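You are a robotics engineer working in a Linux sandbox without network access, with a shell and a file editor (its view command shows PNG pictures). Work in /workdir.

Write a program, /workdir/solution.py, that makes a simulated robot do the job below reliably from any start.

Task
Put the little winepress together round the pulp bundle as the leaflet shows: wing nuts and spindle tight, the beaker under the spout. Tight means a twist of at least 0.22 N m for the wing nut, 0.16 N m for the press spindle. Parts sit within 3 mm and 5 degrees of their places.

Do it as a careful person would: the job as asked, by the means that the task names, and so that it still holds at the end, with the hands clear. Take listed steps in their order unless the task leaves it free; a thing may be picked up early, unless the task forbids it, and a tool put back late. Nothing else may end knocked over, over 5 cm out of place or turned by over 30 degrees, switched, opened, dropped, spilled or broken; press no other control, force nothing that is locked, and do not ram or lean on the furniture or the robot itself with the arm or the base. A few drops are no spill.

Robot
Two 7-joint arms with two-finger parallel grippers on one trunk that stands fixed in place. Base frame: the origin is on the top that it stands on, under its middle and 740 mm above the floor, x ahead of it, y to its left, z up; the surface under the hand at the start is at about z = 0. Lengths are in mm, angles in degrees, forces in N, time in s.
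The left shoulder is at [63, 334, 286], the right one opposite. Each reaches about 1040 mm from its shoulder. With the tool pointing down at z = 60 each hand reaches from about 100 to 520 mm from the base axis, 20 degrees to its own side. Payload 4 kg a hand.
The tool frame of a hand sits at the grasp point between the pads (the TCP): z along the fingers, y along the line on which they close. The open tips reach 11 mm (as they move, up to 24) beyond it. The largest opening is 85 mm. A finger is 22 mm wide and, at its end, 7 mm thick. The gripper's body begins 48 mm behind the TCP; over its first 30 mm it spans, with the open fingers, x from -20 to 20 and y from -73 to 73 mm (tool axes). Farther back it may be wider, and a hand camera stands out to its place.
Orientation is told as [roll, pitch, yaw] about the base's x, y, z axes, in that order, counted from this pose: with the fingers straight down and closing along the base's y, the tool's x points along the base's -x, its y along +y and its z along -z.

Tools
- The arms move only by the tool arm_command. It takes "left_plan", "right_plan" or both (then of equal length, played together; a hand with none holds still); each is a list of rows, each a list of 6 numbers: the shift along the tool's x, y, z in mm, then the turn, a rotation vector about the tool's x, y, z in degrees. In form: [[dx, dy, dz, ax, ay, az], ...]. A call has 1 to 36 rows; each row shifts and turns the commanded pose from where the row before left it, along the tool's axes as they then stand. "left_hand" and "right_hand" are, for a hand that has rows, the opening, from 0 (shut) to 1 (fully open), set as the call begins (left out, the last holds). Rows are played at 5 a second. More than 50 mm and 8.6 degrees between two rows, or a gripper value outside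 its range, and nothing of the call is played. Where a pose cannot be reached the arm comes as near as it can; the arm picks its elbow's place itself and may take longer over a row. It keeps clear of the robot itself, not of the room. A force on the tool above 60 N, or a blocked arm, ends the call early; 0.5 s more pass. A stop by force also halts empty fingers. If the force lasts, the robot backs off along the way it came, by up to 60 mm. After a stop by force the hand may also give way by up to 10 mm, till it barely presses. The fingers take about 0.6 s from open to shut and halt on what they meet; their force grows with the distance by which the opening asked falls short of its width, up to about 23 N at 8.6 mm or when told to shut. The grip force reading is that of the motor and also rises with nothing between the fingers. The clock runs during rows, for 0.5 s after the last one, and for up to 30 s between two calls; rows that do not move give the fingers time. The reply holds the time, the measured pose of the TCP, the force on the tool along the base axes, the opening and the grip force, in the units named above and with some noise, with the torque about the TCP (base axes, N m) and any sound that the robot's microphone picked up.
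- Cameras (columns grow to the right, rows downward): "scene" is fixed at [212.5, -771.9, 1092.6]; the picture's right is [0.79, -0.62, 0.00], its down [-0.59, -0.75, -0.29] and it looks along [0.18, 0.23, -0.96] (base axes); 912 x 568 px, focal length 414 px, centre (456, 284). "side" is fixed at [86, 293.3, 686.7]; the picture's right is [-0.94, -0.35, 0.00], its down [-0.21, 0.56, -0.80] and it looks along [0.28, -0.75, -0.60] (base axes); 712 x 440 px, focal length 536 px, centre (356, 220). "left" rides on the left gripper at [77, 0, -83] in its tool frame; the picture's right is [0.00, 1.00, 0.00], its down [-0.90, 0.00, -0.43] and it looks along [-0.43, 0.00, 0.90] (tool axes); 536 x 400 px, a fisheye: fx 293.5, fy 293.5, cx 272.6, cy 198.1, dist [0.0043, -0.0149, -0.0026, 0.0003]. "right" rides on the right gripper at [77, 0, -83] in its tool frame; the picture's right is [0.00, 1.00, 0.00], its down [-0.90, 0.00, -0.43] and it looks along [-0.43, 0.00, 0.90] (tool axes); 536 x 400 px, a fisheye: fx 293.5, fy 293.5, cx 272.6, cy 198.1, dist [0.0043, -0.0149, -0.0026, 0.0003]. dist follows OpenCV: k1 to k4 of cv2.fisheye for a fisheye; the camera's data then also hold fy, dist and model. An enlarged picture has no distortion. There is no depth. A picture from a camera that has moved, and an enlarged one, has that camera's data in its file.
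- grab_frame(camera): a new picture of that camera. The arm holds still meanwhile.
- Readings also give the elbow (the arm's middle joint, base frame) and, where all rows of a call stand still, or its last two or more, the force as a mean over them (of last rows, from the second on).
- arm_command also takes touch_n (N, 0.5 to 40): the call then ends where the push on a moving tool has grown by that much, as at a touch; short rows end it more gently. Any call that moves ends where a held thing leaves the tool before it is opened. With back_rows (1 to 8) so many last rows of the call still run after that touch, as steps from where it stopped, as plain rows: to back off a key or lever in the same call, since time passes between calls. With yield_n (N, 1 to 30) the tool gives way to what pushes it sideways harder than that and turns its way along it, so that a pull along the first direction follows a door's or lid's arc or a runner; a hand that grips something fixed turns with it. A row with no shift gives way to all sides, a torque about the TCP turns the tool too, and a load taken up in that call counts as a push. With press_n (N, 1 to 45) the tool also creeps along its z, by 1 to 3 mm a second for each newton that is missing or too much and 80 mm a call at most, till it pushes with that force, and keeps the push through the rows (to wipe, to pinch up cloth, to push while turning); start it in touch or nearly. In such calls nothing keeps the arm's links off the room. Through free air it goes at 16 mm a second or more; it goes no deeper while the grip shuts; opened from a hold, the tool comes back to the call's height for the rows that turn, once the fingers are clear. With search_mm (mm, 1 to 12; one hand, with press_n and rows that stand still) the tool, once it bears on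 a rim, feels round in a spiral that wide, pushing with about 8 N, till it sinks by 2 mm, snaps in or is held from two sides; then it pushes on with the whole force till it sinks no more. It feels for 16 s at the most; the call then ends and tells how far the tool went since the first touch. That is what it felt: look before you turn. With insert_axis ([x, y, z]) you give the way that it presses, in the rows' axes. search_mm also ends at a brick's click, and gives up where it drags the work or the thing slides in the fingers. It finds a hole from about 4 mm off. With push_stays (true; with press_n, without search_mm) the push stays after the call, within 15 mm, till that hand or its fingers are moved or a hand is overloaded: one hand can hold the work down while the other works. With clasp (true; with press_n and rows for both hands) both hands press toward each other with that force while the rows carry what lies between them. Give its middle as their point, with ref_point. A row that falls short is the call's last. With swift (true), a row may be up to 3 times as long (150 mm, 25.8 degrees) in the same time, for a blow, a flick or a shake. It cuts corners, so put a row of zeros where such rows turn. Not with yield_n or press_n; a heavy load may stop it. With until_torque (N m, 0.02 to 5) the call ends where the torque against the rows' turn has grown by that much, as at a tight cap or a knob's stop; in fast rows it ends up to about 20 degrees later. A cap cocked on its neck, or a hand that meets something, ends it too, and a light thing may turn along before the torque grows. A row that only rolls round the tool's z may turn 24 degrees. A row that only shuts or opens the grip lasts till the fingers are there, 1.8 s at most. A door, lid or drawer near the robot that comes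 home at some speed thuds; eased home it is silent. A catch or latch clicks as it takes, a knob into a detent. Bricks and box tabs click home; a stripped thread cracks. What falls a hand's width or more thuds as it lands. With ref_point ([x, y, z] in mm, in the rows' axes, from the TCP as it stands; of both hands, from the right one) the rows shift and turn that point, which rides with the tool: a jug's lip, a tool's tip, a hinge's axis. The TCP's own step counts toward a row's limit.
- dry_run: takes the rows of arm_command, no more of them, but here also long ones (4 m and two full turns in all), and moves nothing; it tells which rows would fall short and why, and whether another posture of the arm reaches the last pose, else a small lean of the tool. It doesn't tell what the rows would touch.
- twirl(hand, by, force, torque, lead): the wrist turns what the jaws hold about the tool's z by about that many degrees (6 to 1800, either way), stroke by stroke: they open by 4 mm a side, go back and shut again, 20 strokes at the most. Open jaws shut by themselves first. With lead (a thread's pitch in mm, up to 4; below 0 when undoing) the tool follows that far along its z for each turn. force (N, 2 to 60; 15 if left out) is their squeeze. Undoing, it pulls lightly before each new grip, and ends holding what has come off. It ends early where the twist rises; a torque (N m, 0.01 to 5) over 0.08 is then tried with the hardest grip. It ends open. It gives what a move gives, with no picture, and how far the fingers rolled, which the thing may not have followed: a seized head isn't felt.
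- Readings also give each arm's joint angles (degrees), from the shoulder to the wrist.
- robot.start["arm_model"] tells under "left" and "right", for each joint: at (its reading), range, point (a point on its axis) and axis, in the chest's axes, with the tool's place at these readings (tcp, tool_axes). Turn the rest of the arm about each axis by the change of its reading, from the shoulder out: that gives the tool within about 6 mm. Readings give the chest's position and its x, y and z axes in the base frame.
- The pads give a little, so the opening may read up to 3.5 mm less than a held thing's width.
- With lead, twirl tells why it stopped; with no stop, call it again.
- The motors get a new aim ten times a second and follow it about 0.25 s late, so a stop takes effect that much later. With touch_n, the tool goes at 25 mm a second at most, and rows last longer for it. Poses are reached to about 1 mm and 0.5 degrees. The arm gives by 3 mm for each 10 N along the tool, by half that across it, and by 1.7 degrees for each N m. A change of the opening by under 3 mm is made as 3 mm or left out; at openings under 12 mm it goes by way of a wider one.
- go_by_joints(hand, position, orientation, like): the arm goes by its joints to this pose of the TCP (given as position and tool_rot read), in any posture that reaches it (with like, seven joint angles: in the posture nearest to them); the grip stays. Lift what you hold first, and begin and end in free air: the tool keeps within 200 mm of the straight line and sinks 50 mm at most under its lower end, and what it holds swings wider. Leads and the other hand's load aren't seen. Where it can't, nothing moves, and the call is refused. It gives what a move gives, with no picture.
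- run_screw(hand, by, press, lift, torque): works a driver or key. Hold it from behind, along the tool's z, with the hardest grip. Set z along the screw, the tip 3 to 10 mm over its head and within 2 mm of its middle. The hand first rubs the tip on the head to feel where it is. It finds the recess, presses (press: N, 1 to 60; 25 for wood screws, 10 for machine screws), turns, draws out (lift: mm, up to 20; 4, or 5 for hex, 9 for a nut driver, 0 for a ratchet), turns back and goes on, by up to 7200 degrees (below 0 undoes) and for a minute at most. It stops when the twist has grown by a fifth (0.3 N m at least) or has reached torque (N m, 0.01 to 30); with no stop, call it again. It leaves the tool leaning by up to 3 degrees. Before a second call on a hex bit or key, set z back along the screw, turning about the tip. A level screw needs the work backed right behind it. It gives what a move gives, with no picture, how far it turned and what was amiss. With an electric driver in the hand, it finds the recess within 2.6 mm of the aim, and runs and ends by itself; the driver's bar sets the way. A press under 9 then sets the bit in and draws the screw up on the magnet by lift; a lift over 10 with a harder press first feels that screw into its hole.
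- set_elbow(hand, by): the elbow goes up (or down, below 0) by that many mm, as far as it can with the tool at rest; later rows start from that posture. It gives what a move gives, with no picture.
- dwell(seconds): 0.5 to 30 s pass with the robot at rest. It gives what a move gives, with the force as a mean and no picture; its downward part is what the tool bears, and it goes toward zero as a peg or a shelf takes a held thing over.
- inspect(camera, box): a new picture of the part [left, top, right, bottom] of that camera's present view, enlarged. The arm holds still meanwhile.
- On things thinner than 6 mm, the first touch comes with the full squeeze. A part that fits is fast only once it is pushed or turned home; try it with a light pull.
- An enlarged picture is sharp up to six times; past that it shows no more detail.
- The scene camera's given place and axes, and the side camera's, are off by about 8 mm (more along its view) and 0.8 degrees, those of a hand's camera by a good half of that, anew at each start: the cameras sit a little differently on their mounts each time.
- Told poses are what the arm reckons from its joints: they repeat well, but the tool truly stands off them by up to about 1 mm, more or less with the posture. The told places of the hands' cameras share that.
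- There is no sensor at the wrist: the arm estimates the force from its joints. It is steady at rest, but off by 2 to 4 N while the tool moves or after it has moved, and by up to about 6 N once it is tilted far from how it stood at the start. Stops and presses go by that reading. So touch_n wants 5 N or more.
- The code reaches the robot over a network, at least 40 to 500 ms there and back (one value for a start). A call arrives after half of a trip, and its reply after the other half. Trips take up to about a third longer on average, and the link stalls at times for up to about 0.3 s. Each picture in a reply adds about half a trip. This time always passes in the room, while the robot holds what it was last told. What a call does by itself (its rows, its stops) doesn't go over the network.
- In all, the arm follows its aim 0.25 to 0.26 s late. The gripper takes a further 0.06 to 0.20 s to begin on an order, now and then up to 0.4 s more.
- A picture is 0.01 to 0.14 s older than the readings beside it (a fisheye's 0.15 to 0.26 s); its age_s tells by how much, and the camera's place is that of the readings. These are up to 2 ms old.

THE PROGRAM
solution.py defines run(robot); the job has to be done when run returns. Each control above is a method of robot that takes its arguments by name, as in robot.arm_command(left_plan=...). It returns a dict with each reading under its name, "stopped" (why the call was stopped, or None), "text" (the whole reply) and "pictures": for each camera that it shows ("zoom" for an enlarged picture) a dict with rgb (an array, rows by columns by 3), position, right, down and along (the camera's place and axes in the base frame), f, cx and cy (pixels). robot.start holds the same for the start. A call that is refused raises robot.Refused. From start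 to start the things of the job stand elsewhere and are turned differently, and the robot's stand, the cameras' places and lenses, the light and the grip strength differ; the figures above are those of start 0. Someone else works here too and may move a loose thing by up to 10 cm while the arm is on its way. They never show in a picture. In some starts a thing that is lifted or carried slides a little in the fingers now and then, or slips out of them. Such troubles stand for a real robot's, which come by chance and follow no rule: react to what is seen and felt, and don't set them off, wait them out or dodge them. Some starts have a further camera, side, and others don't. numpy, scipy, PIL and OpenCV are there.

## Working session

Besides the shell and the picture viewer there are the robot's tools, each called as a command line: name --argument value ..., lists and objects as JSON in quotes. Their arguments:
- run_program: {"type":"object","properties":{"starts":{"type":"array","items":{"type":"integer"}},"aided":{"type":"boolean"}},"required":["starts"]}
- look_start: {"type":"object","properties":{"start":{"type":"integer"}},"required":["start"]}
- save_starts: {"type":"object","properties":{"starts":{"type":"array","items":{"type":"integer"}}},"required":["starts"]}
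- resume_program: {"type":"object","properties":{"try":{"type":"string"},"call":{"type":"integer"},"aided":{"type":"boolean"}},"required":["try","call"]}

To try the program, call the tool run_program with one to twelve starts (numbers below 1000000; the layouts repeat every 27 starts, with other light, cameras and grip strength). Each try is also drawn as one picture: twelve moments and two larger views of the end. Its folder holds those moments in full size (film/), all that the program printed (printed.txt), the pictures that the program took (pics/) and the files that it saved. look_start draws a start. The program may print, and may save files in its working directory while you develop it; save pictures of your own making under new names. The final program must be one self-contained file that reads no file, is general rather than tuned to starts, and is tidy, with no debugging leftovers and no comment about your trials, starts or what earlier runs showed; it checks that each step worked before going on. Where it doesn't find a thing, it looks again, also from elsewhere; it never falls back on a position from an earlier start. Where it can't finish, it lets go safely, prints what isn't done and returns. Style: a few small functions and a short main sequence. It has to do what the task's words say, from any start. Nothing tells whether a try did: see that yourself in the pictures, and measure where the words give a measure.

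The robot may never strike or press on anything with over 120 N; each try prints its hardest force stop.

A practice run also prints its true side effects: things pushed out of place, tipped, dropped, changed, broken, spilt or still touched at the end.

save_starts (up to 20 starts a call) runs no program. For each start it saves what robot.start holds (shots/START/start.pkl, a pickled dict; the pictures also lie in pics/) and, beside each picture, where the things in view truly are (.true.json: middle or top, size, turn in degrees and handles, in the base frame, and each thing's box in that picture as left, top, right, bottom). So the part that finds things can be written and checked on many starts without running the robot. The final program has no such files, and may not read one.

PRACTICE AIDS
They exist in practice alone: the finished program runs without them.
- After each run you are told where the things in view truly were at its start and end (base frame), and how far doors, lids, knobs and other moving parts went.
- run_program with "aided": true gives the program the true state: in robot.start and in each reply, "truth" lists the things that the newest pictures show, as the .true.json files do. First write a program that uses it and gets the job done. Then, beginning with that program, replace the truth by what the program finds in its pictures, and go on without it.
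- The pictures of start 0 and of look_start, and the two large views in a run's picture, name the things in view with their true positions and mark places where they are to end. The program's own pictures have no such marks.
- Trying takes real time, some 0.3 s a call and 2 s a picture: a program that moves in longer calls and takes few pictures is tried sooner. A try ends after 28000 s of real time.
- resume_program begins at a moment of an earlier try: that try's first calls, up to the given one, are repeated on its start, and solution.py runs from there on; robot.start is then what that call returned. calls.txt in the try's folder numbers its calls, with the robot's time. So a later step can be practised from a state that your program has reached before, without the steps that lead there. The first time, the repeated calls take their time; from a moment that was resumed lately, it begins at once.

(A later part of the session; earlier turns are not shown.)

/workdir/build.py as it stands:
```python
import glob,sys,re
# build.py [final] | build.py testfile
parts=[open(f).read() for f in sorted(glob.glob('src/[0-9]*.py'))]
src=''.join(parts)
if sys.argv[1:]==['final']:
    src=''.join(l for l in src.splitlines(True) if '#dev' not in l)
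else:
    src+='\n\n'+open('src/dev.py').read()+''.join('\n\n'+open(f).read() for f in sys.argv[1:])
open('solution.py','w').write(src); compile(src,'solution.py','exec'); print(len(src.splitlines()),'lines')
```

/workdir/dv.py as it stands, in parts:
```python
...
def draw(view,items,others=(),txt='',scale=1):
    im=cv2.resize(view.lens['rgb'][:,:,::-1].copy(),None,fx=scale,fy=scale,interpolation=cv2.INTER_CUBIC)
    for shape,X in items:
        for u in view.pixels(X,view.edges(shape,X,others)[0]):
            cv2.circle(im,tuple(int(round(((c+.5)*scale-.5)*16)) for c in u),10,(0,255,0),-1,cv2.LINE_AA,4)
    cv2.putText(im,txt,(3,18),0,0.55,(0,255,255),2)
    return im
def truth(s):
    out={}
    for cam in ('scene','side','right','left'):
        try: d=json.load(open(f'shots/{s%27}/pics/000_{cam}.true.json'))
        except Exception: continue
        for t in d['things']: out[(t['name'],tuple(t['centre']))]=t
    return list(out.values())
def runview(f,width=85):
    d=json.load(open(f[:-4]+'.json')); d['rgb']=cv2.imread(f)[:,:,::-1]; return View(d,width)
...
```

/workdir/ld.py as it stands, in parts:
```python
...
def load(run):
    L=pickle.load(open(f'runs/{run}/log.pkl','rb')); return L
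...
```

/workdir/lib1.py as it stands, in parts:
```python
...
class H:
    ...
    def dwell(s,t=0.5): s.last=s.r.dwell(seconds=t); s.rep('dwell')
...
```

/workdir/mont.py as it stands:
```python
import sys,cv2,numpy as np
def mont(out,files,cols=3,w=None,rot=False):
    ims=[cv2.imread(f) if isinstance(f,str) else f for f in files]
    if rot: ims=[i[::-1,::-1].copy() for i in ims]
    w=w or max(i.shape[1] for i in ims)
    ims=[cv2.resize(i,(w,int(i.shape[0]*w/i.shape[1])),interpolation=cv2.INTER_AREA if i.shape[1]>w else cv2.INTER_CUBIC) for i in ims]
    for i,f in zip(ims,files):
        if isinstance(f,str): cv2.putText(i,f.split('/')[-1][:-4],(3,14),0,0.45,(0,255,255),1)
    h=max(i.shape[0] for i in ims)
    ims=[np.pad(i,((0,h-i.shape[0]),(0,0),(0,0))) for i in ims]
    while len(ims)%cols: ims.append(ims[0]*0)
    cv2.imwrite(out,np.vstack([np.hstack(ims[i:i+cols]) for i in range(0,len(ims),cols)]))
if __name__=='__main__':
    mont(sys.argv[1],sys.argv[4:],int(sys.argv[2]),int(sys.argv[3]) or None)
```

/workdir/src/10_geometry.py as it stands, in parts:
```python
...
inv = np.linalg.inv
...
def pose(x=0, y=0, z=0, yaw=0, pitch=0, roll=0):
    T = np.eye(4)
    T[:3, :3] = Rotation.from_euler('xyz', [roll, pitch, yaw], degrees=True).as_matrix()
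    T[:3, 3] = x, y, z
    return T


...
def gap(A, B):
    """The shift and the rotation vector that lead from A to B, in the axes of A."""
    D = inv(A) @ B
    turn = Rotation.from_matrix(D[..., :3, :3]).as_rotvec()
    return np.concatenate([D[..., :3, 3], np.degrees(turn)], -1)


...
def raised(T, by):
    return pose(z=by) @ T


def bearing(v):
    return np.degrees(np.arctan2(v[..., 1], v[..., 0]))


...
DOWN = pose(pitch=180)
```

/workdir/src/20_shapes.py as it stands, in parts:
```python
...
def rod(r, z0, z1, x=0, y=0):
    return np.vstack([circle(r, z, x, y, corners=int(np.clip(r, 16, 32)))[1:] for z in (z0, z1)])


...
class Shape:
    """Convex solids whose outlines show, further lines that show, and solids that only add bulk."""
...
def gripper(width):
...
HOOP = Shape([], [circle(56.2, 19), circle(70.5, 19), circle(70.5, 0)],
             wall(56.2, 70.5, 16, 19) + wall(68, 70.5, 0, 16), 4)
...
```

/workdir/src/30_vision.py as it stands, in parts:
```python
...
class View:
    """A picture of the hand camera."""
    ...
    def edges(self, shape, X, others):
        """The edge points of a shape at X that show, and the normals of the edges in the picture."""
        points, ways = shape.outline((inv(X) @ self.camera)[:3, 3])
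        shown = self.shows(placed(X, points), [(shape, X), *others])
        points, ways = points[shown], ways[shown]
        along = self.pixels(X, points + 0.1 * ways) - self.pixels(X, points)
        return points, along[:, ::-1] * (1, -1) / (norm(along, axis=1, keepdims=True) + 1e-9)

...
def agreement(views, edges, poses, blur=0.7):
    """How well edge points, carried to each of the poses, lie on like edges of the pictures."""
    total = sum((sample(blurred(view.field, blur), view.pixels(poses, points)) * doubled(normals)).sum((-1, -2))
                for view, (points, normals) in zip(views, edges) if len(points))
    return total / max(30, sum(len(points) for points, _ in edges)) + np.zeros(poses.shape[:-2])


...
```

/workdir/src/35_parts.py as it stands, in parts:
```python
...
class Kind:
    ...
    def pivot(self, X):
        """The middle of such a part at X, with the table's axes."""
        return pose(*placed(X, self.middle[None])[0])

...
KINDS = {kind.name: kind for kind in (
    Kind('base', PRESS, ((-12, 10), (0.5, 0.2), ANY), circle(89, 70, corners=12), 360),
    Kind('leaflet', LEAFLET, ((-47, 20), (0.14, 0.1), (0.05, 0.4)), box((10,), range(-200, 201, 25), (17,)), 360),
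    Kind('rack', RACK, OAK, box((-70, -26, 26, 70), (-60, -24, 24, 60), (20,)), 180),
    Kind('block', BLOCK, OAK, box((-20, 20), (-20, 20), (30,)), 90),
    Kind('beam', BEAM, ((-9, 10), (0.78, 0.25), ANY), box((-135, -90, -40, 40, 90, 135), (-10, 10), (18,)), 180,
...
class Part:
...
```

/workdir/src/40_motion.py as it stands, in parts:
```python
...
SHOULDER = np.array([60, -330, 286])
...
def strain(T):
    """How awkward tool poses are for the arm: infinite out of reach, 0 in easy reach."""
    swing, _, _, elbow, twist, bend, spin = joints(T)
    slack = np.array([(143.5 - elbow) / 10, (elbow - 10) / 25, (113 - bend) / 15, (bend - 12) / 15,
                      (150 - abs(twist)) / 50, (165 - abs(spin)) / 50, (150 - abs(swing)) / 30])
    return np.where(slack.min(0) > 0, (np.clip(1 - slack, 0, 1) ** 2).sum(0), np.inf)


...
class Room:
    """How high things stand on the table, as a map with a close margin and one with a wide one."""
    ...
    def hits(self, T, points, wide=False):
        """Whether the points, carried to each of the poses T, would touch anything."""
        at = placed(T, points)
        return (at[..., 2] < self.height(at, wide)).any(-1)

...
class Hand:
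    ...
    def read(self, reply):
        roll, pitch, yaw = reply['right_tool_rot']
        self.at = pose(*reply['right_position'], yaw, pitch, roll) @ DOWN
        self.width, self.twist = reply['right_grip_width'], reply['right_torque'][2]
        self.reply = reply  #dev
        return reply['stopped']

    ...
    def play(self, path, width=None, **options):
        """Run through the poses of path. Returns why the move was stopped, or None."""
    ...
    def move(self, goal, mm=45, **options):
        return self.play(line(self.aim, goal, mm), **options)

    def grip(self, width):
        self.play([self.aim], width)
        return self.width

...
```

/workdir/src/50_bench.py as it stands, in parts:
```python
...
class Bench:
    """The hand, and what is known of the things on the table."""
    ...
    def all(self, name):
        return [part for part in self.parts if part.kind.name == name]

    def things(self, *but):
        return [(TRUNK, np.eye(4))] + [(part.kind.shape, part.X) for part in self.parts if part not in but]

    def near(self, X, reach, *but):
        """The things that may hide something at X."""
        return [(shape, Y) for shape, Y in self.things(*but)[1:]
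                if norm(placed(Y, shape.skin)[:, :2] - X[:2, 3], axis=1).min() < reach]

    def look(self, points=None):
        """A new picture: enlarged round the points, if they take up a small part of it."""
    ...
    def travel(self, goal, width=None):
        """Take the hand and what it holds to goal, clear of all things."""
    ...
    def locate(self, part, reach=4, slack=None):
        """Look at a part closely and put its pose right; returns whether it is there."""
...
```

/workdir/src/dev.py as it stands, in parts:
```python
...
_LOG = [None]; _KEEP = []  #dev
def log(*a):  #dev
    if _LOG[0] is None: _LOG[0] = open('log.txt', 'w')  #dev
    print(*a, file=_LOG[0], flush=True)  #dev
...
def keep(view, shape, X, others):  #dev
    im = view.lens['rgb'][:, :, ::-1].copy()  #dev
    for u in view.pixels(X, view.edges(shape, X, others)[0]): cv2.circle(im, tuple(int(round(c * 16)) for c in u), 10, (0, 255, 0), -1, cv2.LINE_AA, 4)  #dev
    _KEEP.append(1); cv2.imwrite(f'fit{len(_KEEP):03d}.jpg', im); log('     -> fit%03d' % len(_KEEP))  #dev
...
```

View /workdir/my/m.png

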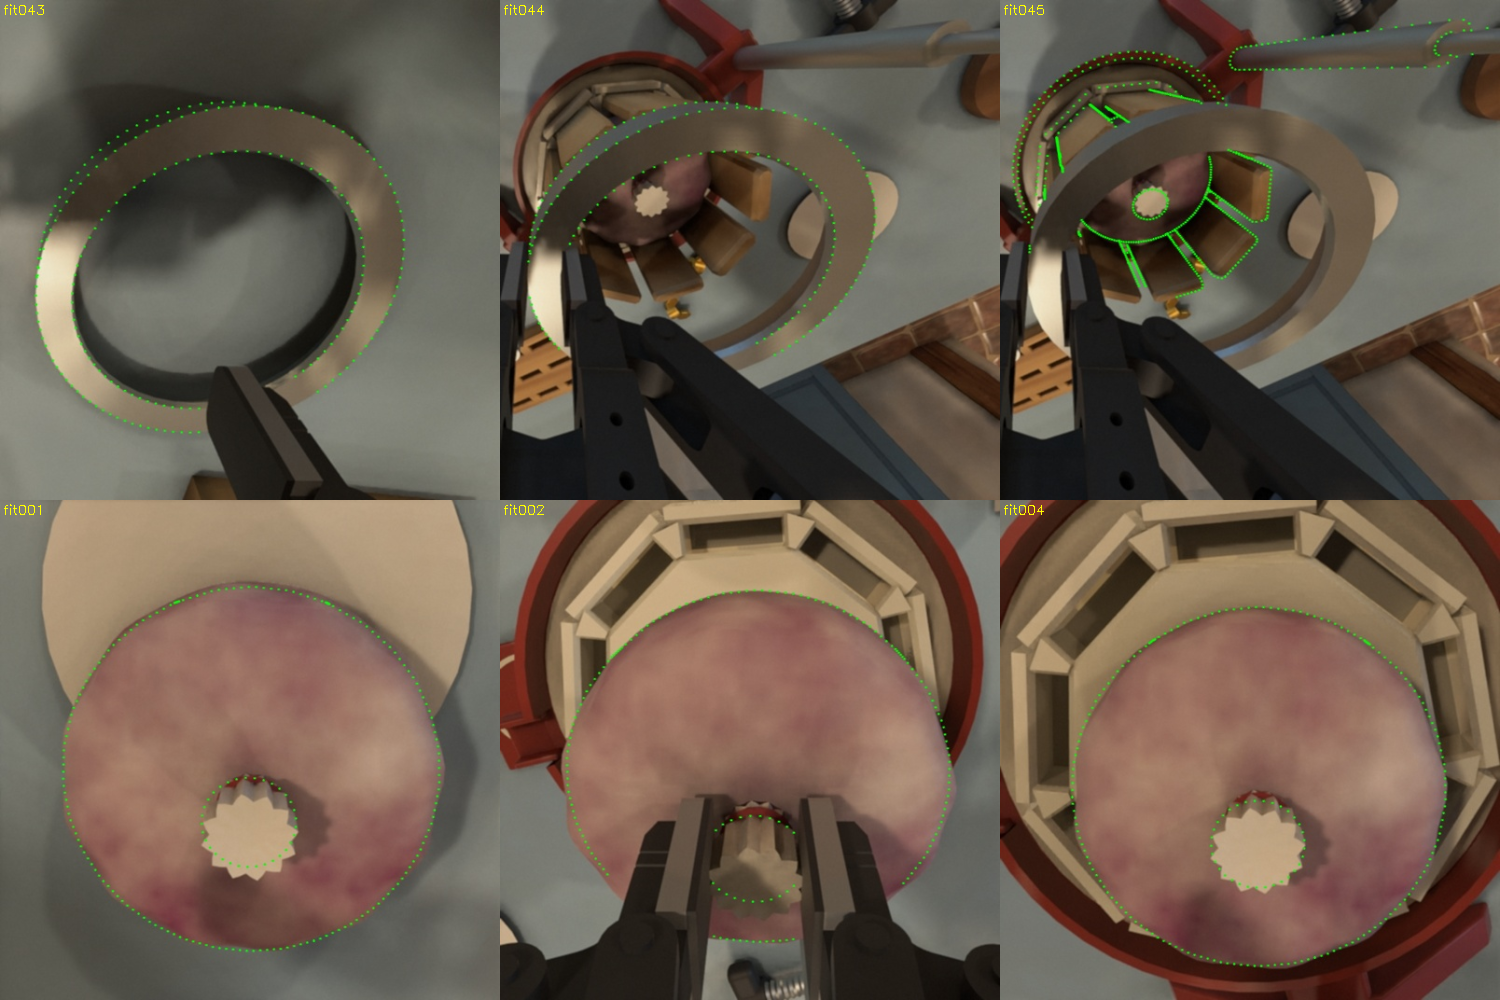

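```bash
cd /workdir && cat dv.py && cat > mk.py <<'E'
# mk.py run tag -> prints python that restores state
import pickle,sys,numpy as np
def inline(run,tag):
    parts,err,mount,cleared=pickle.load(open(f'runs/{run}/state_{tag}.pkl','rb'))
    L=lambda X:'np.array(%r)'%np.round(X,5).tolist()
    s='def restore(robot):\n    _LOG[0]=None; _KEEP.clear()\n    robot.start.setdefault("pictures",{})\n    if "right" not in robot.start["pictures"] or "right_position" not in robot.start:\n        r=robot.dwell(seconds=0.5); r["pictures"]=robot.grab_frame(camera="right")["pictures"]; robot.start=r\n    b=Bench(robot); View.error=%s; View.mount=%s\n'%(L(err),L(mount))
    for n,X,d in parts: s+='    b.parts.append(Part(KINDS[%r],%s)); b.parts[-1].done=%r\n'%(n,L(X),d)
    s+='    b.cleared=[%s]\n    return b\n'%','.join(L(X) for X in cleared)
    return s
if __name__=='__main__': open('st.py','w').write(inline(*sys.argv[1:3]))
E
python3 mk.py 017_start27 staves; cat > x3.py <<'E'
def run(robot):
    b=restore(robot); h=b.hand
    h.grip(27); h.move(raised(h.aim,55),15); h.grip(85)
    hoop=b.all('hoop')[0]; hoop.X=b.parts[0].X@pose(z=136)
    b.locate(hoop,3,4)
    swing=bearing(b.parts[0].X[:3,3]-SHOULDER)
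    for yaw,d,z,l in ((180,170,190,50),(150,200,130,75)):
        T=pose(*b.parts[0].X[:2,3],z,swing+yaw+180)@pose(-d,0,0,0,-l)@pose(yaw=180)@DOWN
        log(strain(T))
        try:
            b.travel(T); v=b.look(hoop.skin); keep(v,HOOP,hoop.X,b.near(hoop.X,150,hoop))
        except Failed as e: log(e)
E
python3 build.py st.py x3.py
```

```text
import glob,json
exec(''.join(open(f).read() for f in sorted(glob.glob('src/[0-9]*.py')))+open('src/dev.py').read())
from mont import mont
def pic_of(reply): return list(reply['pictures'].values())[0]
def set_mount(start):
    s=pickle.load(open(f'shots/{start%27}/start.pkl','rb')); r,p,y=s['right_tool_rot']
    View.mount=inv(pose(*s['right_position'],y,p,r)@DOWN)@camera_pose(s['pictures']['right']); View.error=np.eye(4)
def draw(view,items,others=(),txt='',scale=1):
    im=cv2.resize(view.lens['rgb'][:,:,::-1].copy(),None,fx=scale,fy=scale,interpolation=cv2.INTER_CUBIC)
    for shape,X in items:
        for u in view.pixels(X,view.edges(shape,X,others)[0]):
            cv2.circle(im,tuple(int(round(((c+.5)*scale-.5)*16)) for c in u),10,(0,255,0),-1,cv2.LINE_AA,4)
    cv2.putText(im,txt,(3,18),0,0.55,(0,255,255),2)
    return im
def truth(s):
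    out={}
    for cam in ('scene','side','right','left'):
        try: d=json.load(open(f'shots/{s%27}/pics/000_{cam}.true.json'))
        except Exception: continue
        for t in d['things']: out[(t['name'],tuple(t['centre']))]=t
    return list(out.values())
def runview(f,width=85):
    d=json.load(open(f[:-4]+'.json')); d['rgb']=cv2.imread(f)[:,:,::-1]; return View(d,width)
def dataset(s):
    d=sorted(glob.glob(f'runs/01[5-9]_start{s}'))[0]
    fs=sorted(glob.glob(d+'/pics/*_right.png')); j=json.load(open(fs[0][:-4]+'.json'))
    st=pickle.load(open(f'shots/{s%27}/start.pkl','rb'))
    set_mount(s)
    return [runview(f) for f in fs[1:]],[runview(f) for f in sorted(glob.glob(d+'/pics/*_zoom.png'))]
def true_base(s):
    t=[t for t in truth(s) if t['name']=='winepress base'][0]
    return pose(*t['centre'][:2],0,t['yaw'])@pose(0,27.5)
1080 lines
```

resume_program --try "017_start27" --call 211

```text
start 27: the program ran to its end; ended at 377 s after 10 calls; force stops 0; side effects: none; picture: runs/018_start27/film.png
truly, at the start (base frame, mm): winepress base middle [409.0, -510.0, 101.0], turned -87.0 degrees; oak stave middle [201.0, -160.0, 52.0], turned -98.0 degrees; oak stave middle [194.0, -212.0, 52.0], turned -98.0 degrees; oak stave middle [187.0, -264.0, 52.0], turned -98.0 degrees; oak stave middle [249.0, -167.0, 52.0], turned -98.0 degrees; oak stave middle [242.0, -218.0, 52.0], turned -98.0 degrees; oak stave middle [235.0, -270.0, 52.0], turned -98.0 degrees; oak stave middle [296.0, -173.0, 52.0], turned -98.0 degrees; oak stave middle [290.0, -225.0, 52.0], turned -98.0 degrees; oak stave middle [283.0, -276.0, 52.0], turned -98.0 degrees; tied pulp bundle middle [164.0, -692.0, 33.0], turned 40.0 degrees; steel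 hoop middle [440.0, -135.0, 10.0], turned -72.0 degrees; wooden follower middle [246.0, -850.0, 22.0], turned -82.0 degrees; crossbeam middle [555.0, -824.0, 9.0], turned -169.0 degrees; juice beaker middle [159.0, -390.0, 19.0], turned -33.0 degrees; wing nut middle [245.0, -508.0, 10.0], turned -59.0 degrees
truly, at the end (base frame, mm): winepress base middle [409.0, -510.0, 101.0], turned -87.0 degrees; oak stave middle [381.0, -492.0, 105.0], turned -107.0 degrees; oak stave middle [405.0, -460.0, 105.0], turned -147.0 degrees; oak stave middle [449.0, -568.0, 105.0], turned -167.0 degrees; oak stave middle [483.0, -545.0, 105.0], turned -127.0 degrees; oak stave middle [409.0, -562.0, 105.0], turned 153.0 degrees; oak stave middle [382.0, -531.0, 105.0], turned -68.0 degrees; oak stave middle [444.0, -450.0, 105.0], turned 173.0 degrees; oak stave middle [479.0, -470.0, 105.0], turned -48.0 degrees; oak stave middle [495.0, -506.0, 105.0], turned 92.0 degrees; tied pulp bundle middle [436.0, -514.0, 106.0], turned 71.0 degrees; steel hoop middle [440.0, -510.0, 146.0], turned -116.0 degrees; wooden follower middle [246.0, -850.0, 22.0], turned -82.0 degrees; crossbeam middle [555.0, -824.0, 9.0], turned -169.0 degrees; juice beaker middle [159.0, -390.0, 19.0], turned -33.0 degrees; wing nut middle [245.0, -508.0, 10.0], turned -59.0 degrees
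```

```bash
cd /workdir && cut -c1-200 runs/018_start27/log.txt; ls runs/018_start27 runs/018_start27/pics; python3 mont.py my/m.png 3 600 runs/018_start27/fit*.jpg
```

```text
   t 366.4 1 {'right_hand': 0.3176470588235294} [ 483.7 -464.2  176.5   -0.1    0.2  138.9] err [-0.  0.  0. -0.  0.  0.] F [-1.6, -0.3, 0.6] Tz 0.11 w 27.7 J [-7, 26, 15, 99, -8, 56, -16] 
   t 367.8 4  [ 482.9 -464.2  230.9   -0.1    0.3  138.9] err [-0.6  0.5  0.6  0.   0.1 -0. ] F [-1.1, -0.4, 0.0] Tz 0.04 w 27.7 J [-7, 22, 16, 94, -6, 64, -17] 
   t 368.9 1 {'right_hand': 1.0} [ 482.9 -464.2  231.2   -0.1    0.3  138.9] err [-0.6  0.5  0.3  0.   0.1 -0. ] F [-1.1, -1.2, -0.1] Tz 0.03 w 84.8 J [-7, 22, 16, 94, -6, 65, -17] 
locate hoop 0.61 [ 440.5 -510.1  136.2    0.1    0.   -87.4] moved [ 0.9  4.2  0.2  0.   0.  -0. ]
     -> fit001
inf
  travel [ 282.9 -436.3  190.     0.    50.   154.5] cost inf 16 top 232.0
   t 370.6 4  [ 482.6 -462.9  379.    -0.1    0.4  138.9] err [-1.7 -0.3  1.   0.   0.2 -0. ] F [-0.8, -0.7, 0.1] Tz 0.07 w 84.8 J [-6, 18, 16, 73, -5, 90, -19] 
   t 372.6 0 joints [ 283.  -435.9  399.4   -0.2    0.1  154.6] err [-0.1 -0.4  0.6  0.2  0.1 -0.1] F [0.0, -1.9, -0.1] Tz 0.16 w 84.8 J [-25, -9, 1, 98, 0, 91, 0] 
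  travel [ 282.9 -436.3  190.     0.    50.   154.5] cost inf 17 top 400.0
the arm has no way there
1.5267893528845922
  travel [ 323.1 -344.7  130.    -0.    75.   124.5] cost inf 14 top 400.0
   t 373.5 1  [ 283.4 -436.2  399.5   -0.2   -0.   154.6] err [ 0.4 -0.3  0.5  0.2 -0.  -0.1] F [0.0, -1.7, -0.1] Tz 0.17 w 84.8 J [-25, -9, 1, 98, 0, 91, 0] 
   t 376.9 0 joints [ 322.8 -344.2  399.9    0.     0.1  124.6] err [-0.5 -0.   0.1  0.   0.1 -0.1] F [-0.6, -0.4, -0.5] Tz 0.08 w 84.8 J [-7, -7, -3, 96, 0, 91, -52] 
  travel [ 323.1 -344.7  130.    -0.    75.   124.5] cost inf 14 top 400.0
the arm has no way there
runs/018_start27:
calls.txt
film
film.png
fit001.jpg
log.txt
pics
printed.txt
solution.py

runs/018_start27/pics:
247_right.json
247_right.png
252_zoom.json
252_zoom.png
```

View /workdir/my/m.png

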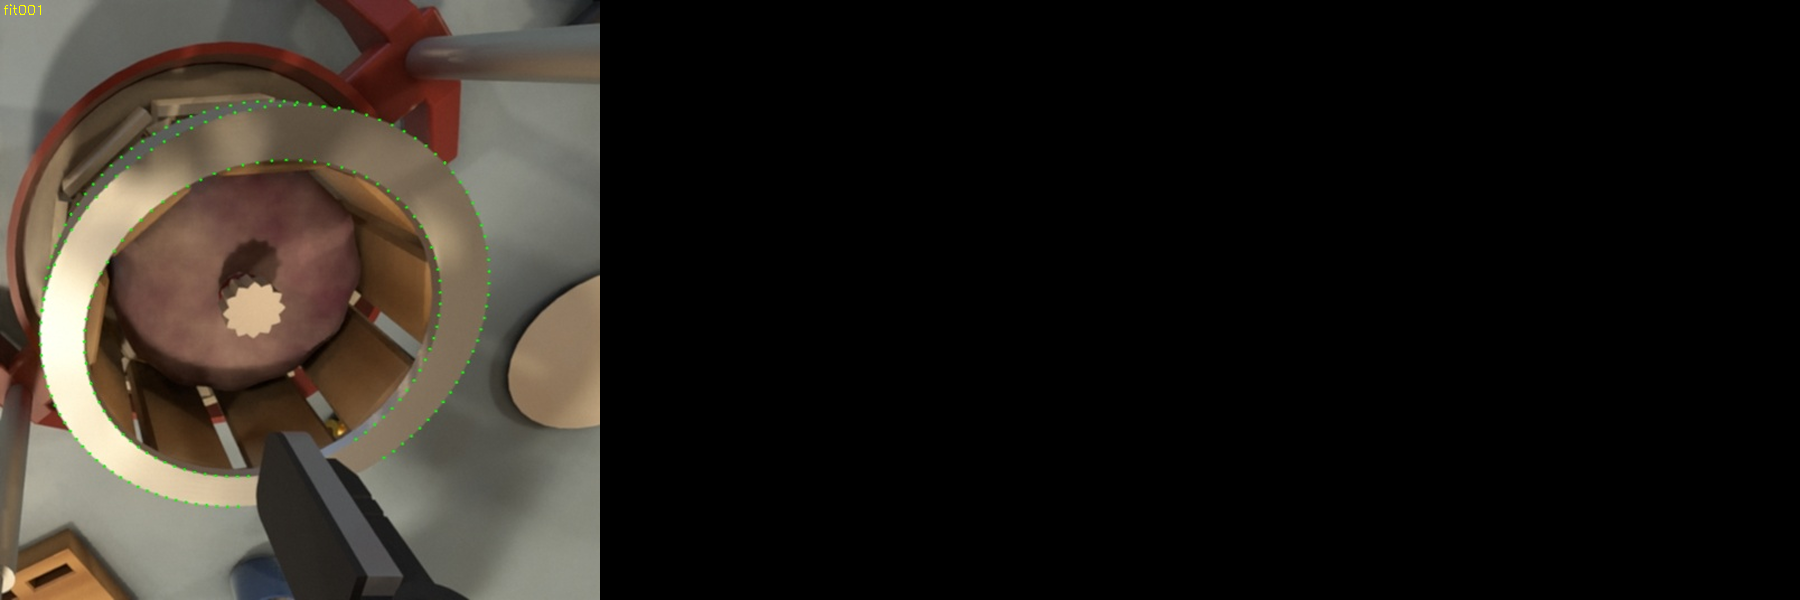

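```bash
cd /workdir && grep -n ' 44\.\| 45\.\| 6[0-9]\.' runs/017_start27/calls.txt | head; python3 - <<'E'
exec(open('dv.py').read())
for t in truth(0):
    if 'stave' not in t['name']: print(t)
E
python3 mk.py 017_start27 survey; cat > x3.py <<'E'
def run(robot):
    b=restore(robot); h=b.hand
    for name in ('bundle','spindle','beaker','follower','nut'):
        p=b.all(name)[0]; c=p.kind.pivot(p.X)[:3,3]
        sw=bearing(c-SHOULDER); room=Room(b.things())
        n=0
        for lean,d,yaws in ((0,90,(60,150,240)),(-35,70,range(0,360,60))):
            for yaw in yaws:
                T=pose(*c,sw+yaw)@pose(pitch=-lean)@pose(-10,0,d)@DOWN
                if np.isfinite(strain(T)) and strain(T)<1.5 and not room.hits(T,gripper(85).skin,True):
                    try:
                        b.travel(T)
                        if name=='bundle':
                            for k in range(3):
                                h.play([T@inv(h.at)@h.aim]); log('settle',gap(T,h.at))
                        v=b.look(p.skin); keep(v,p.kind.shape,p.X,b.near(p.X,150,p)); log(name,lean,yaw)
                    except Failed as e: log(e)
E
python3 build.py st.py x3.py
```

```text
34:34 44.7 s arm_command
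35:35 44.7 s inspect
36:36 63.0 s dry_run
37:37 66.0 s arm_command
38:38 66.0 s inspect
39:39 67.5 s arm_command
{'name': 'winepress base', 'centre': [409.0, -510.0, 101.0], 'size': [278.0, 242.0, 202.0], 'yaw': -87.0, 'tilt': 0, 'foot_top_z': [0.0, 202.0], 'box': [-51, -36, 120, 166]}
{'name': 'tied pulp bundle', 'centre': [165.0, -692.0, 33.0], 'size': [101.0, 101.0, 55.0], 'yaw': 40.0, 'tilt': 0, 'foot_top_z': [6.0, 61.0]}
{'name': 'steel hoop', 'centre': [440.0, -134.0, 10.0], 'size': [143.0, 143.0, 19.0], 'yaw': -72.0, 'tilt': 0, 'foot_top_z': [0.0, 19.0], 'box': [174, -3, 302, 116]}
{'name': 'wooden follower', 'centre': [246.0, -850.0, 22.0], 'size': [106.0, 106.0, 44.0], 'yaw': -82.0, 'tilt': 0, 'foot_top_z': [0.0, 45.0]}
{'name': 'crossbeam', 'centre': [555.0, -824.0, 9.0], 'size': [282.0, 34.0, 18.0], 'yaw': -169.0, 'tilt': 0, 'foot_top_z': [0.0, 18.0], 'box': [-52, 120, -13, 226]}
{'name': 'juice beaker', 'centre': [159.0, -390.0, 19.0], 'size': [50.0, 48.0, 38.0], 'yaw': -33.0, 'tilt': 0, 'foot_top_z': [0.0, 38.0], 'box': [49, -91, 95, -58]}
{'name': 'wing nut', 'centre': [245.0, -508.0, 10.0], 'size': [46.0, 19.0, 23.0], 'yaw': -59.0, 'tilt': 90, 'foot_top_z': [0.0, 19.0], 'box': [4, -36, 37, 2]}
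1085 lines
```

resume_program --try "017_start27" --call 35

```text
start 27: the program ran to its end; ended at 176 s after 96 calls; force stops 0; side effects: none; picture: runs/019_start27/film.png
truly, at the start (base frame, mm): winepress base middle [409.0, -510.0, 101.0], turned -87.0 degrees; oak stave middle [201.0, -160.0, 52.0], turned -98.0 degrees; oak stave middle [194.0, -212.0, 52.0], turned -98.0 degrees; oak stave middle [187.0, -264.0, 52.0], turned -98.0 degrees; oak stave middle [249.0, -167.0, 52.0], turned -98.0 degrees; oak stave middle [242.0, -218.0, 52.0], turned -98.0 degrees; oak stave middle [235.0, -270.0, 52.0], turned -98.0 degrees; oak stave middle [296.0, -173.0, 52.0], turned -98.0 degrees; oak stave middle [290.0, -225.0, 52.0], turned -98.0 degrees; oak stave middle [283.0, -276.0, 52.0], turned -98.0 degrees; tied pulp bundle middle [164.0, -692.0, 33.0], turned 40.0 degrees; steel hoop middle [440.0, -135.0, 10.0], turned -72.0 degrees; wooden follower middle [246.0, -850.0, 22.0], turned -82.0 degrees; crossbeam middle [555.0, -824.0, 9.0], turned -169.0 degrees; juice beaker middle [159.0, -390.0, 19.0], turned -33.0 degrees; wing nut middle [245.0, -508.0, 10.0], turned -59.0 degrees
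truly, at the end (base frame, mm): winepress base middle [409.0, -510.0, 101.0], turned -87.0 degrees; oak stave middle [201.0, -160.0, 52.0], turned -98.0 degrees; oak stave middle [194.0, -212.0, 52.0], turned -98.0 degrees; oak stave middle [187.0, -264.0, 52.0], turned -98.0 degrees; oak stave middle [249.0, -167.0, 52.0], turned -98.0 degrees; oak stave middle [242.0, -218.0, 52.0], turned -98.0 degrees; oak stave middle [235.0, -270.0, 52.0], turned -98.0 degrees; oak stave middle [296.0, -173.0, 52.0], turned -98.0 degrees; oak stave middle [290.0, -225.0, 52.0], turned -98.0 degrees; oak stave middle [283.0, -276.0, 52.0], turned -98.0 degrees; tied pulp bundle middle [164.0, -692.0, 33.0], turned 40.0 degrees; steel hoop middle [440.0, -135.0, 10.0], turned -72.0 degrees; wooden follower middle [246.0, -850.0, 22.0], turned -82.0 degrees; crossbeam middle [555.0, -824.0, 9.0], turned -169.0 degrees; juice beaker middle [159.0, -390.0, 19.0], turned -33.0 degrees; wing nut middle [245.0, -508.0, 10.0], turned -59.0 degrees
```

```bash
cd /workdir && grep 'settle\|^bundle\|^spindle\|^beaker\|^follower\|^nut\|fit0' runs/019_start27/log.txt | tr '\n' ' ' | sed 's/ \+/ /g' | cut -c1-3000; ls runs/019_start27/pics | tr '\n' ' '; python3 mont.py my/m.png 6 300 runs/019_start27/fit*.jpg
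```

```text
settle [ 0.2 0.5 0.4 -0. 0. -0.1] settle [ 0.1 0.3 -0.9 -0. 0. -0.1] settle [ 0.2 -1.3 0.2 -0. 0. -0.1] -> fit001 bundle 0 60 settle [-0.4 -0.6 0.3 0.1 0. 0. ] settle [0.5 0.2 0.3 0.1 0. 0. ] settle [-0.1 -0.9 -0.7 0.1 0. 0. ] -> fit002 bundle 0 150 settle [ 1. -0.3 -0.1 -0.1 0.1 -0.1] settle [ 0.2 0.4 -0.5 -0.1 0.1 -0.1] settle [-0.5 -0.2 0.6 0.3 -0.3 -0.1] -> fit003 bundle 0 240 settle [ 0.4 0.4 0.6 -0.2 0.1 -0.2] settle [-0.3 -0.2 0.2 0.3 0.2 0.3] settle [ 0.2 -0.1 -0.9 0.1 -0.2 0. ] -> fit004 bundle -35 60 settle [-0.1 0.2 -0. -0.2 -0. 0.1] settle [-0. 0.1 0. 0.5 0.1 0. ] settle [-0.5 0.4 -0.4 -0.1 0. -0.1] -> fit005 bundle -35 120 settle [-0.5 0.3 0.5 0.3 0.1 0.3] settle [-0. 0.4 -0.3 0. -0.3 0.1] settle [-0. 0.4 -0.3 -0.3 0. -0.1] -> fit006 bundle -35 240 settle [ 0.1 0.9 -0.5 0.5 -0. -0.1] settle [ 0.6 -0.2 -0.2 -0.2 -0.1 0. ] settle [-0.2 -0.4 0.5 -0.2 -0.1 0. ] -> fit007 bundle -35 300 -> fit008 spindle 0 60 -> fit009 spindle 0 150 -> fit010 spindle 0 240 -> fit011 spindle -35 240 -> fit012 spindle -35 300 -> fit013 follower 0 60 -> fit014 follower 0 150 -> fit015 follower 0 240 -> fit016 follower -35 60 -> fit017 follower -35 120 -> fit018 follower -35 240 -> fit019 follower -35 300 -> fit020 nut 0 60 -> fit021 nut 0 150 -> fit022 nut 0 240 -> fit023 nut -35 60 -> fit024 nut -35 300 
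042_zoom.json 042_zoom.png 044_right.json 044_right.png 051_zoom.json 051_zoom.png 058_zoom.json 058_zoom.png 065_zoom.json 065_zoom.png 072_zoom.json 072_zoom.png 079_zoom.json 079_zoom.png 086_zoom.json 086_zoom.png 093_zoom.json 093_zoom.png 097_zoom.json 097_zoom.png 100_zoom.json 100_zoom.png 104_zoom.json 104_zoom.png 107_zoom.json 107_zoom.png 110_zoom.json 110_zoom.png 114_zoom.json 114_zoom.png 117_zoom.json 117_zoom.png 121_zoom.json 121_zoom.png 124_zoom.json 124_zoom.png 128_zoom.json 128_zoom.png 131_zoom.json 131_zoom.png 135_zoom.json 135_zoom.png 138_zoom.json 138_zoom.png 142_zoom.json 142_zoom.png 145_zoom.json 145_zoom.png 149_zoom.json 149_zoom.png 154_zoom.json 154_zoom.png 
```

View /workdir/my/m.png

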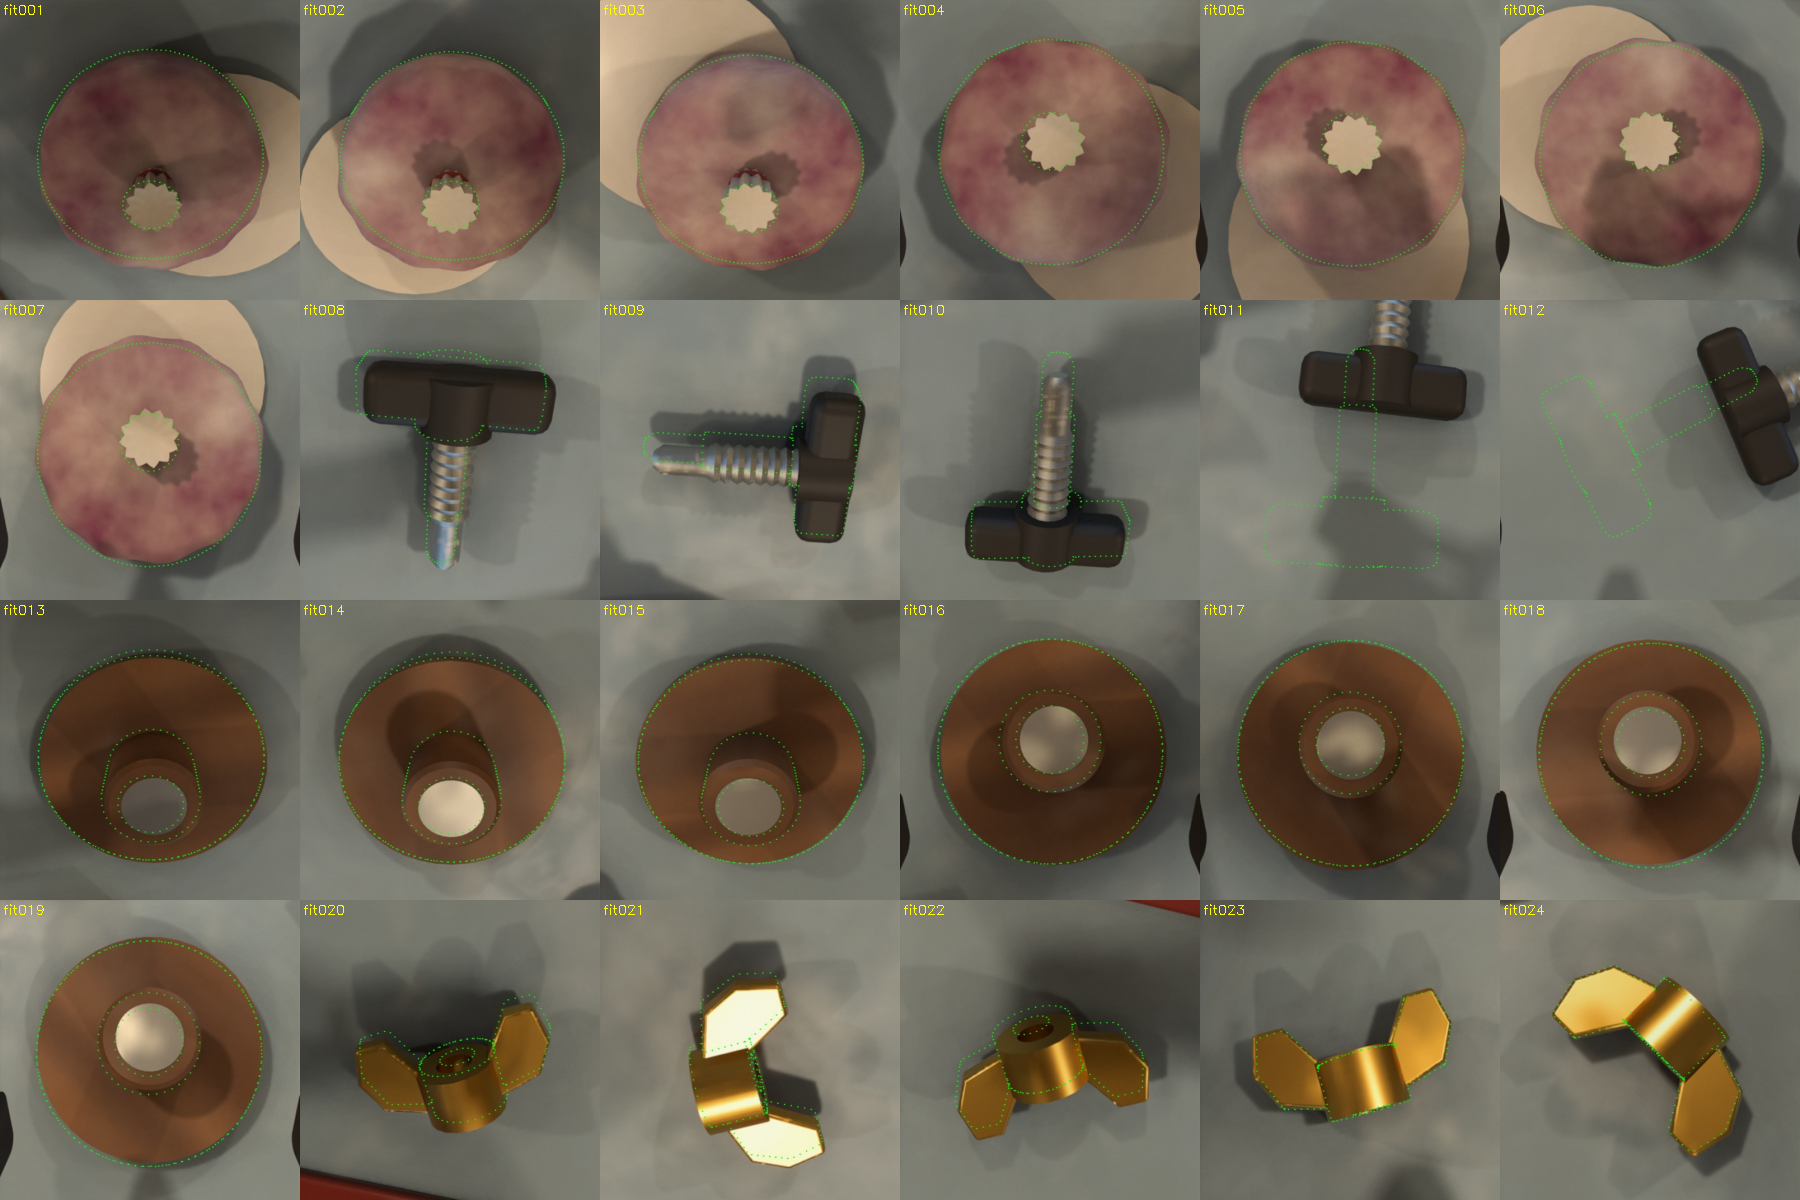

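```bash
cd /workdir && cat > tf.py <<'E'
exec(open('dv.py').read())
from scipy.optimize import minimize
parts,View.error,View.mount,_=pickle.load(open('runs/017_start27/state_survey.pkl','rb'))
fs=sorted(glob.glob('runs/019_start27/pics/*_zoom.png'))[1:]
V=[runview(f) for f in fs]
P={n:X for n,X,_ in parts[::-1]}
def score(shape,X,views,blur):
    return float(agreement(views,[v.edges(shape,X,()) for v in views],X,blur))
def opt(make,p0,views,steps):
    p=np.array(p0,float)
    for blur,sc in ((4,1),(2,.5),(1,.3)):
        best=score(*make(p),views,blur)
        for it in range(4):
            for i in range(len(p)):
                for s in (1,-1):
                    while True:
                        q=p.copy(); q[i]+=s*steps[i]*sc/(1+it)
                        try: v=score(*make(q),views,blur)
                        except Exception: v=-1
                        if v>best: best,p=v,q
                        else: break
        print(blur,round(best,3),p.round(2).tolist())
    return p
if __name__=='__main__':
    import sys
    if sys.argv[1]=='bundle':
        def star(r0,r1,z,yaw): 
            a=np.radians(np.arange(25)*15+yaw); r=np.where(np.arange(25)%2,r0,r1); return np.column_stack([r*np.cos(a),r*np.sin(a),0*a+z])
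        def mk(p): return Shape([],[star(p[0],p[1],55,p[2])],spacing=1),pose(*p[3:6])
        best=max(range(0,30,3),key=lambda y:score(*mk([9.8,12,y,164.5,-692.5,6]),V[:7],2)); 
        p=opt(mk,[9.8,12,best,164.5,-692.5,6],V[:7],[.5,.5,2,1,1,1]); X=pose(*p[3:6])
        def mk2(q): return Shape([np.vstack([rod(q[0],q[1],q[2]),rod(q[3],2,q[4])])],spacing=2),X@pose(q[5],q[6])
        q=opt(mk2,[50,16,24,42,33,0,0],V[:7],[.5,2,2,2,2,1,1])
        ims=[draw(v,[mk(p),mk2(q)]) for v in V[:7]]
    cv2.imwrite('my/m.png',np.vstack([np.hstack([cv2.resize(i,(450,450)) for i in (ims+[0*ims[0]]*8)[k:k+4]]) for k in (0,4)]))
E
time python3 tf.py bundle
```

```text
Traceback (most recent call last):
  File "/workdir/tf.py", line 30, in <module>
    best=max(range(0,30,3),key=lambda y:score(*mk([9.8,12,y,164.5,-692.5,6]),V[:7],2));
  File "/workdir/tf.py", line 30, in <lambda>
    best=max(range(0,30,3),key=lambda y:score(*mk([9.8,12,y,164.5,-692.5,6]),V[:7],2));
                                               ~~^^^^^^^^^^^^^^^^^^^^^^^^^^^
  File "/workdir/tf.py", line 29, in mk
    def mk(p): return Shape([],[star(p[0],p[1],55,p[2])],spacing=1),pose(*p[3:6])
                      ~~~~~^^^^^^^^^^^^^^^^^^^^^^^^^^^^^^^^^^^^^^^^
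  File "<string>", line 124, in __init__
ValueError: need at least one array to concatenate

real	0m1.629s
user	0m1.654s
sys	0m0.156s
```

View /workdir/my/m.png

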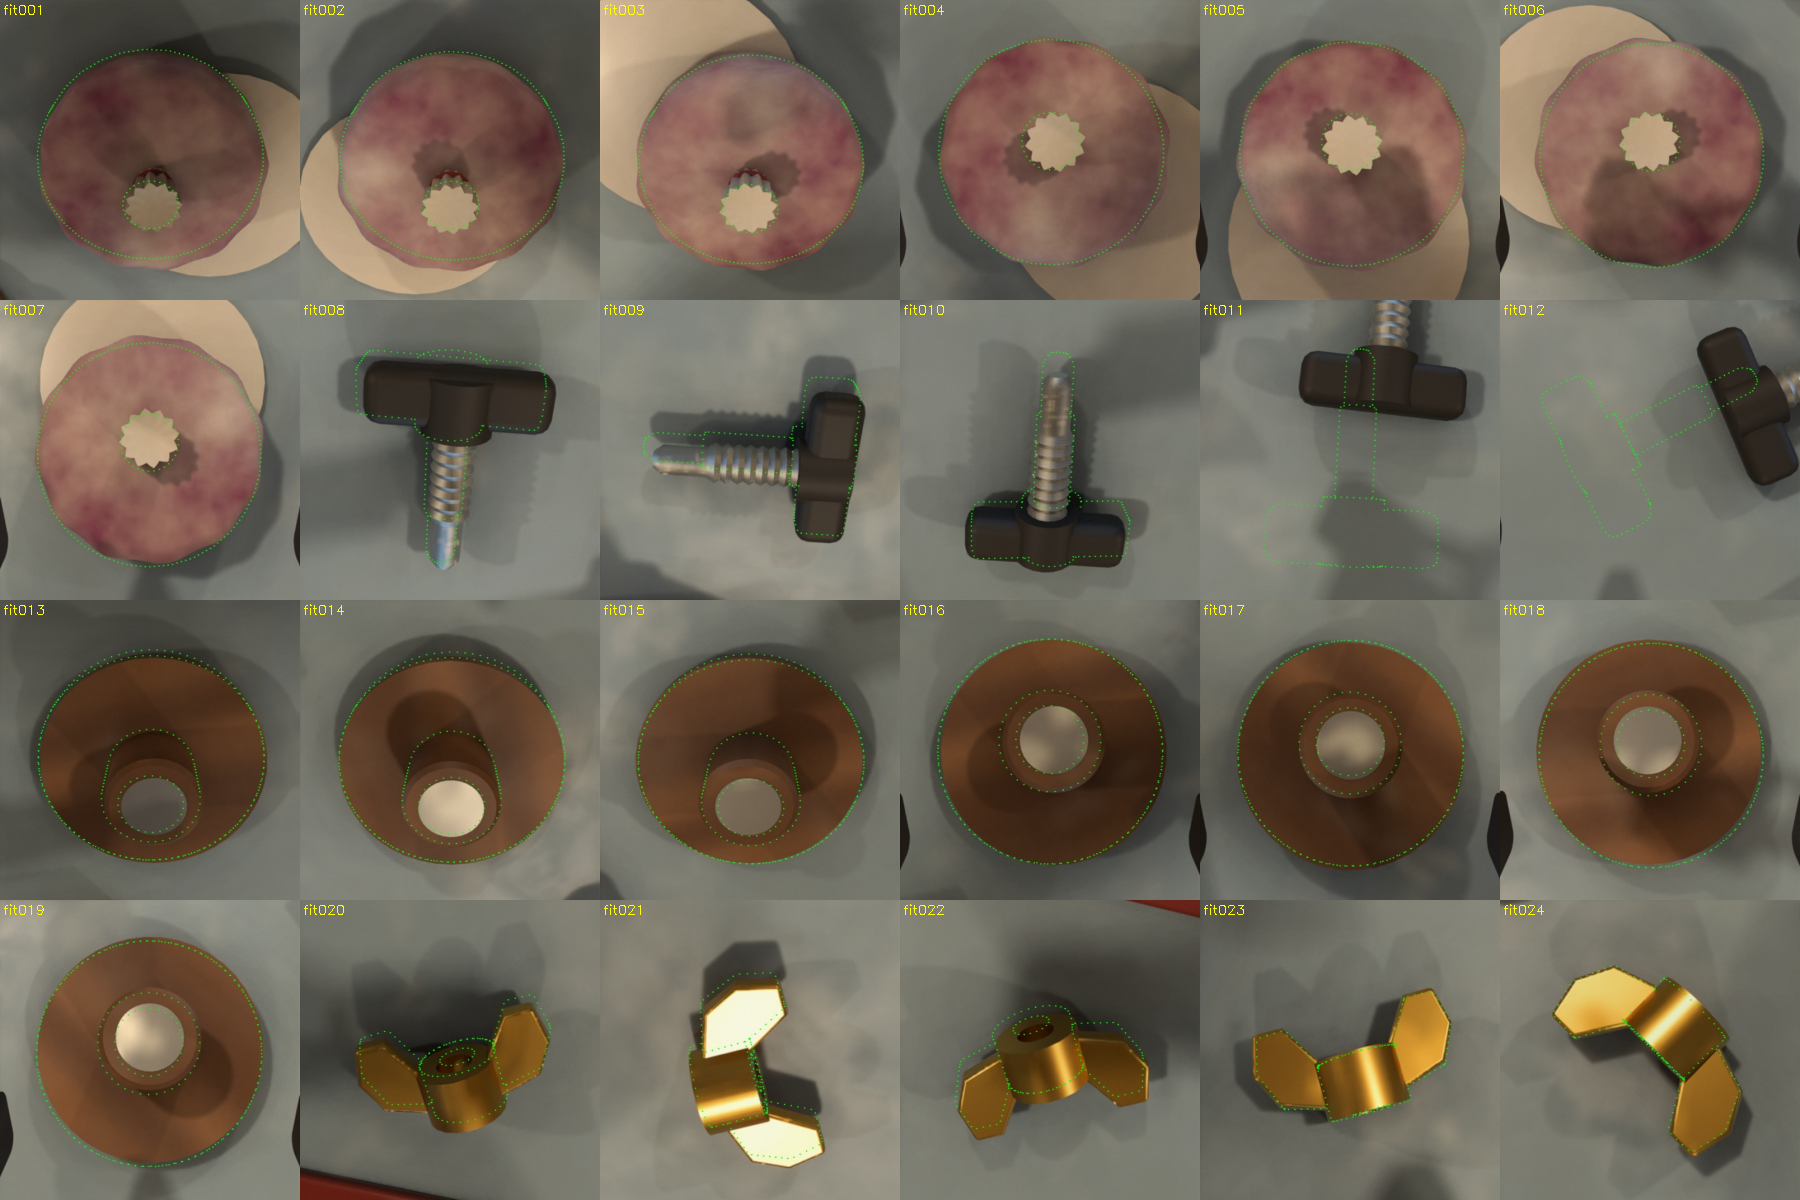

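```bash
cd /workdir && sed -i 's/Shape(\[\],\[star(p\[0\],p\[1\],55,p\[2\])\],spacing=1)/Shape([],[star(p[0],p[1],55,p[2])],[rod(3,30,31)],spacing=1)/' tf.py && time python3 tf.py bundle
```

```text
4 0.117 [9.63, 11.0, 24.33, 165.17, -692.0, 6.5]
2 0.249 [9.43, 10.88, 24.42, 165.21, -691.92, 6.5]
1 0.361 [9.43, 10.88, 24.57, 165.26, -691.89, 6.58]
4 0.227 [49.38, 10.0, 25.67, 47.0, 32.0, 0.0, 0.0]
2 0.282 [49.5, 9.67, 25.67, 47.5, 31.5, 0.0, 0.0]
1 0.317 [49.5, 9.42, 24.92, 47.5, 31.5, 0.0, -0.1]
real	0m14.110s
user	0m14.019s
sys	0m0.137s
```

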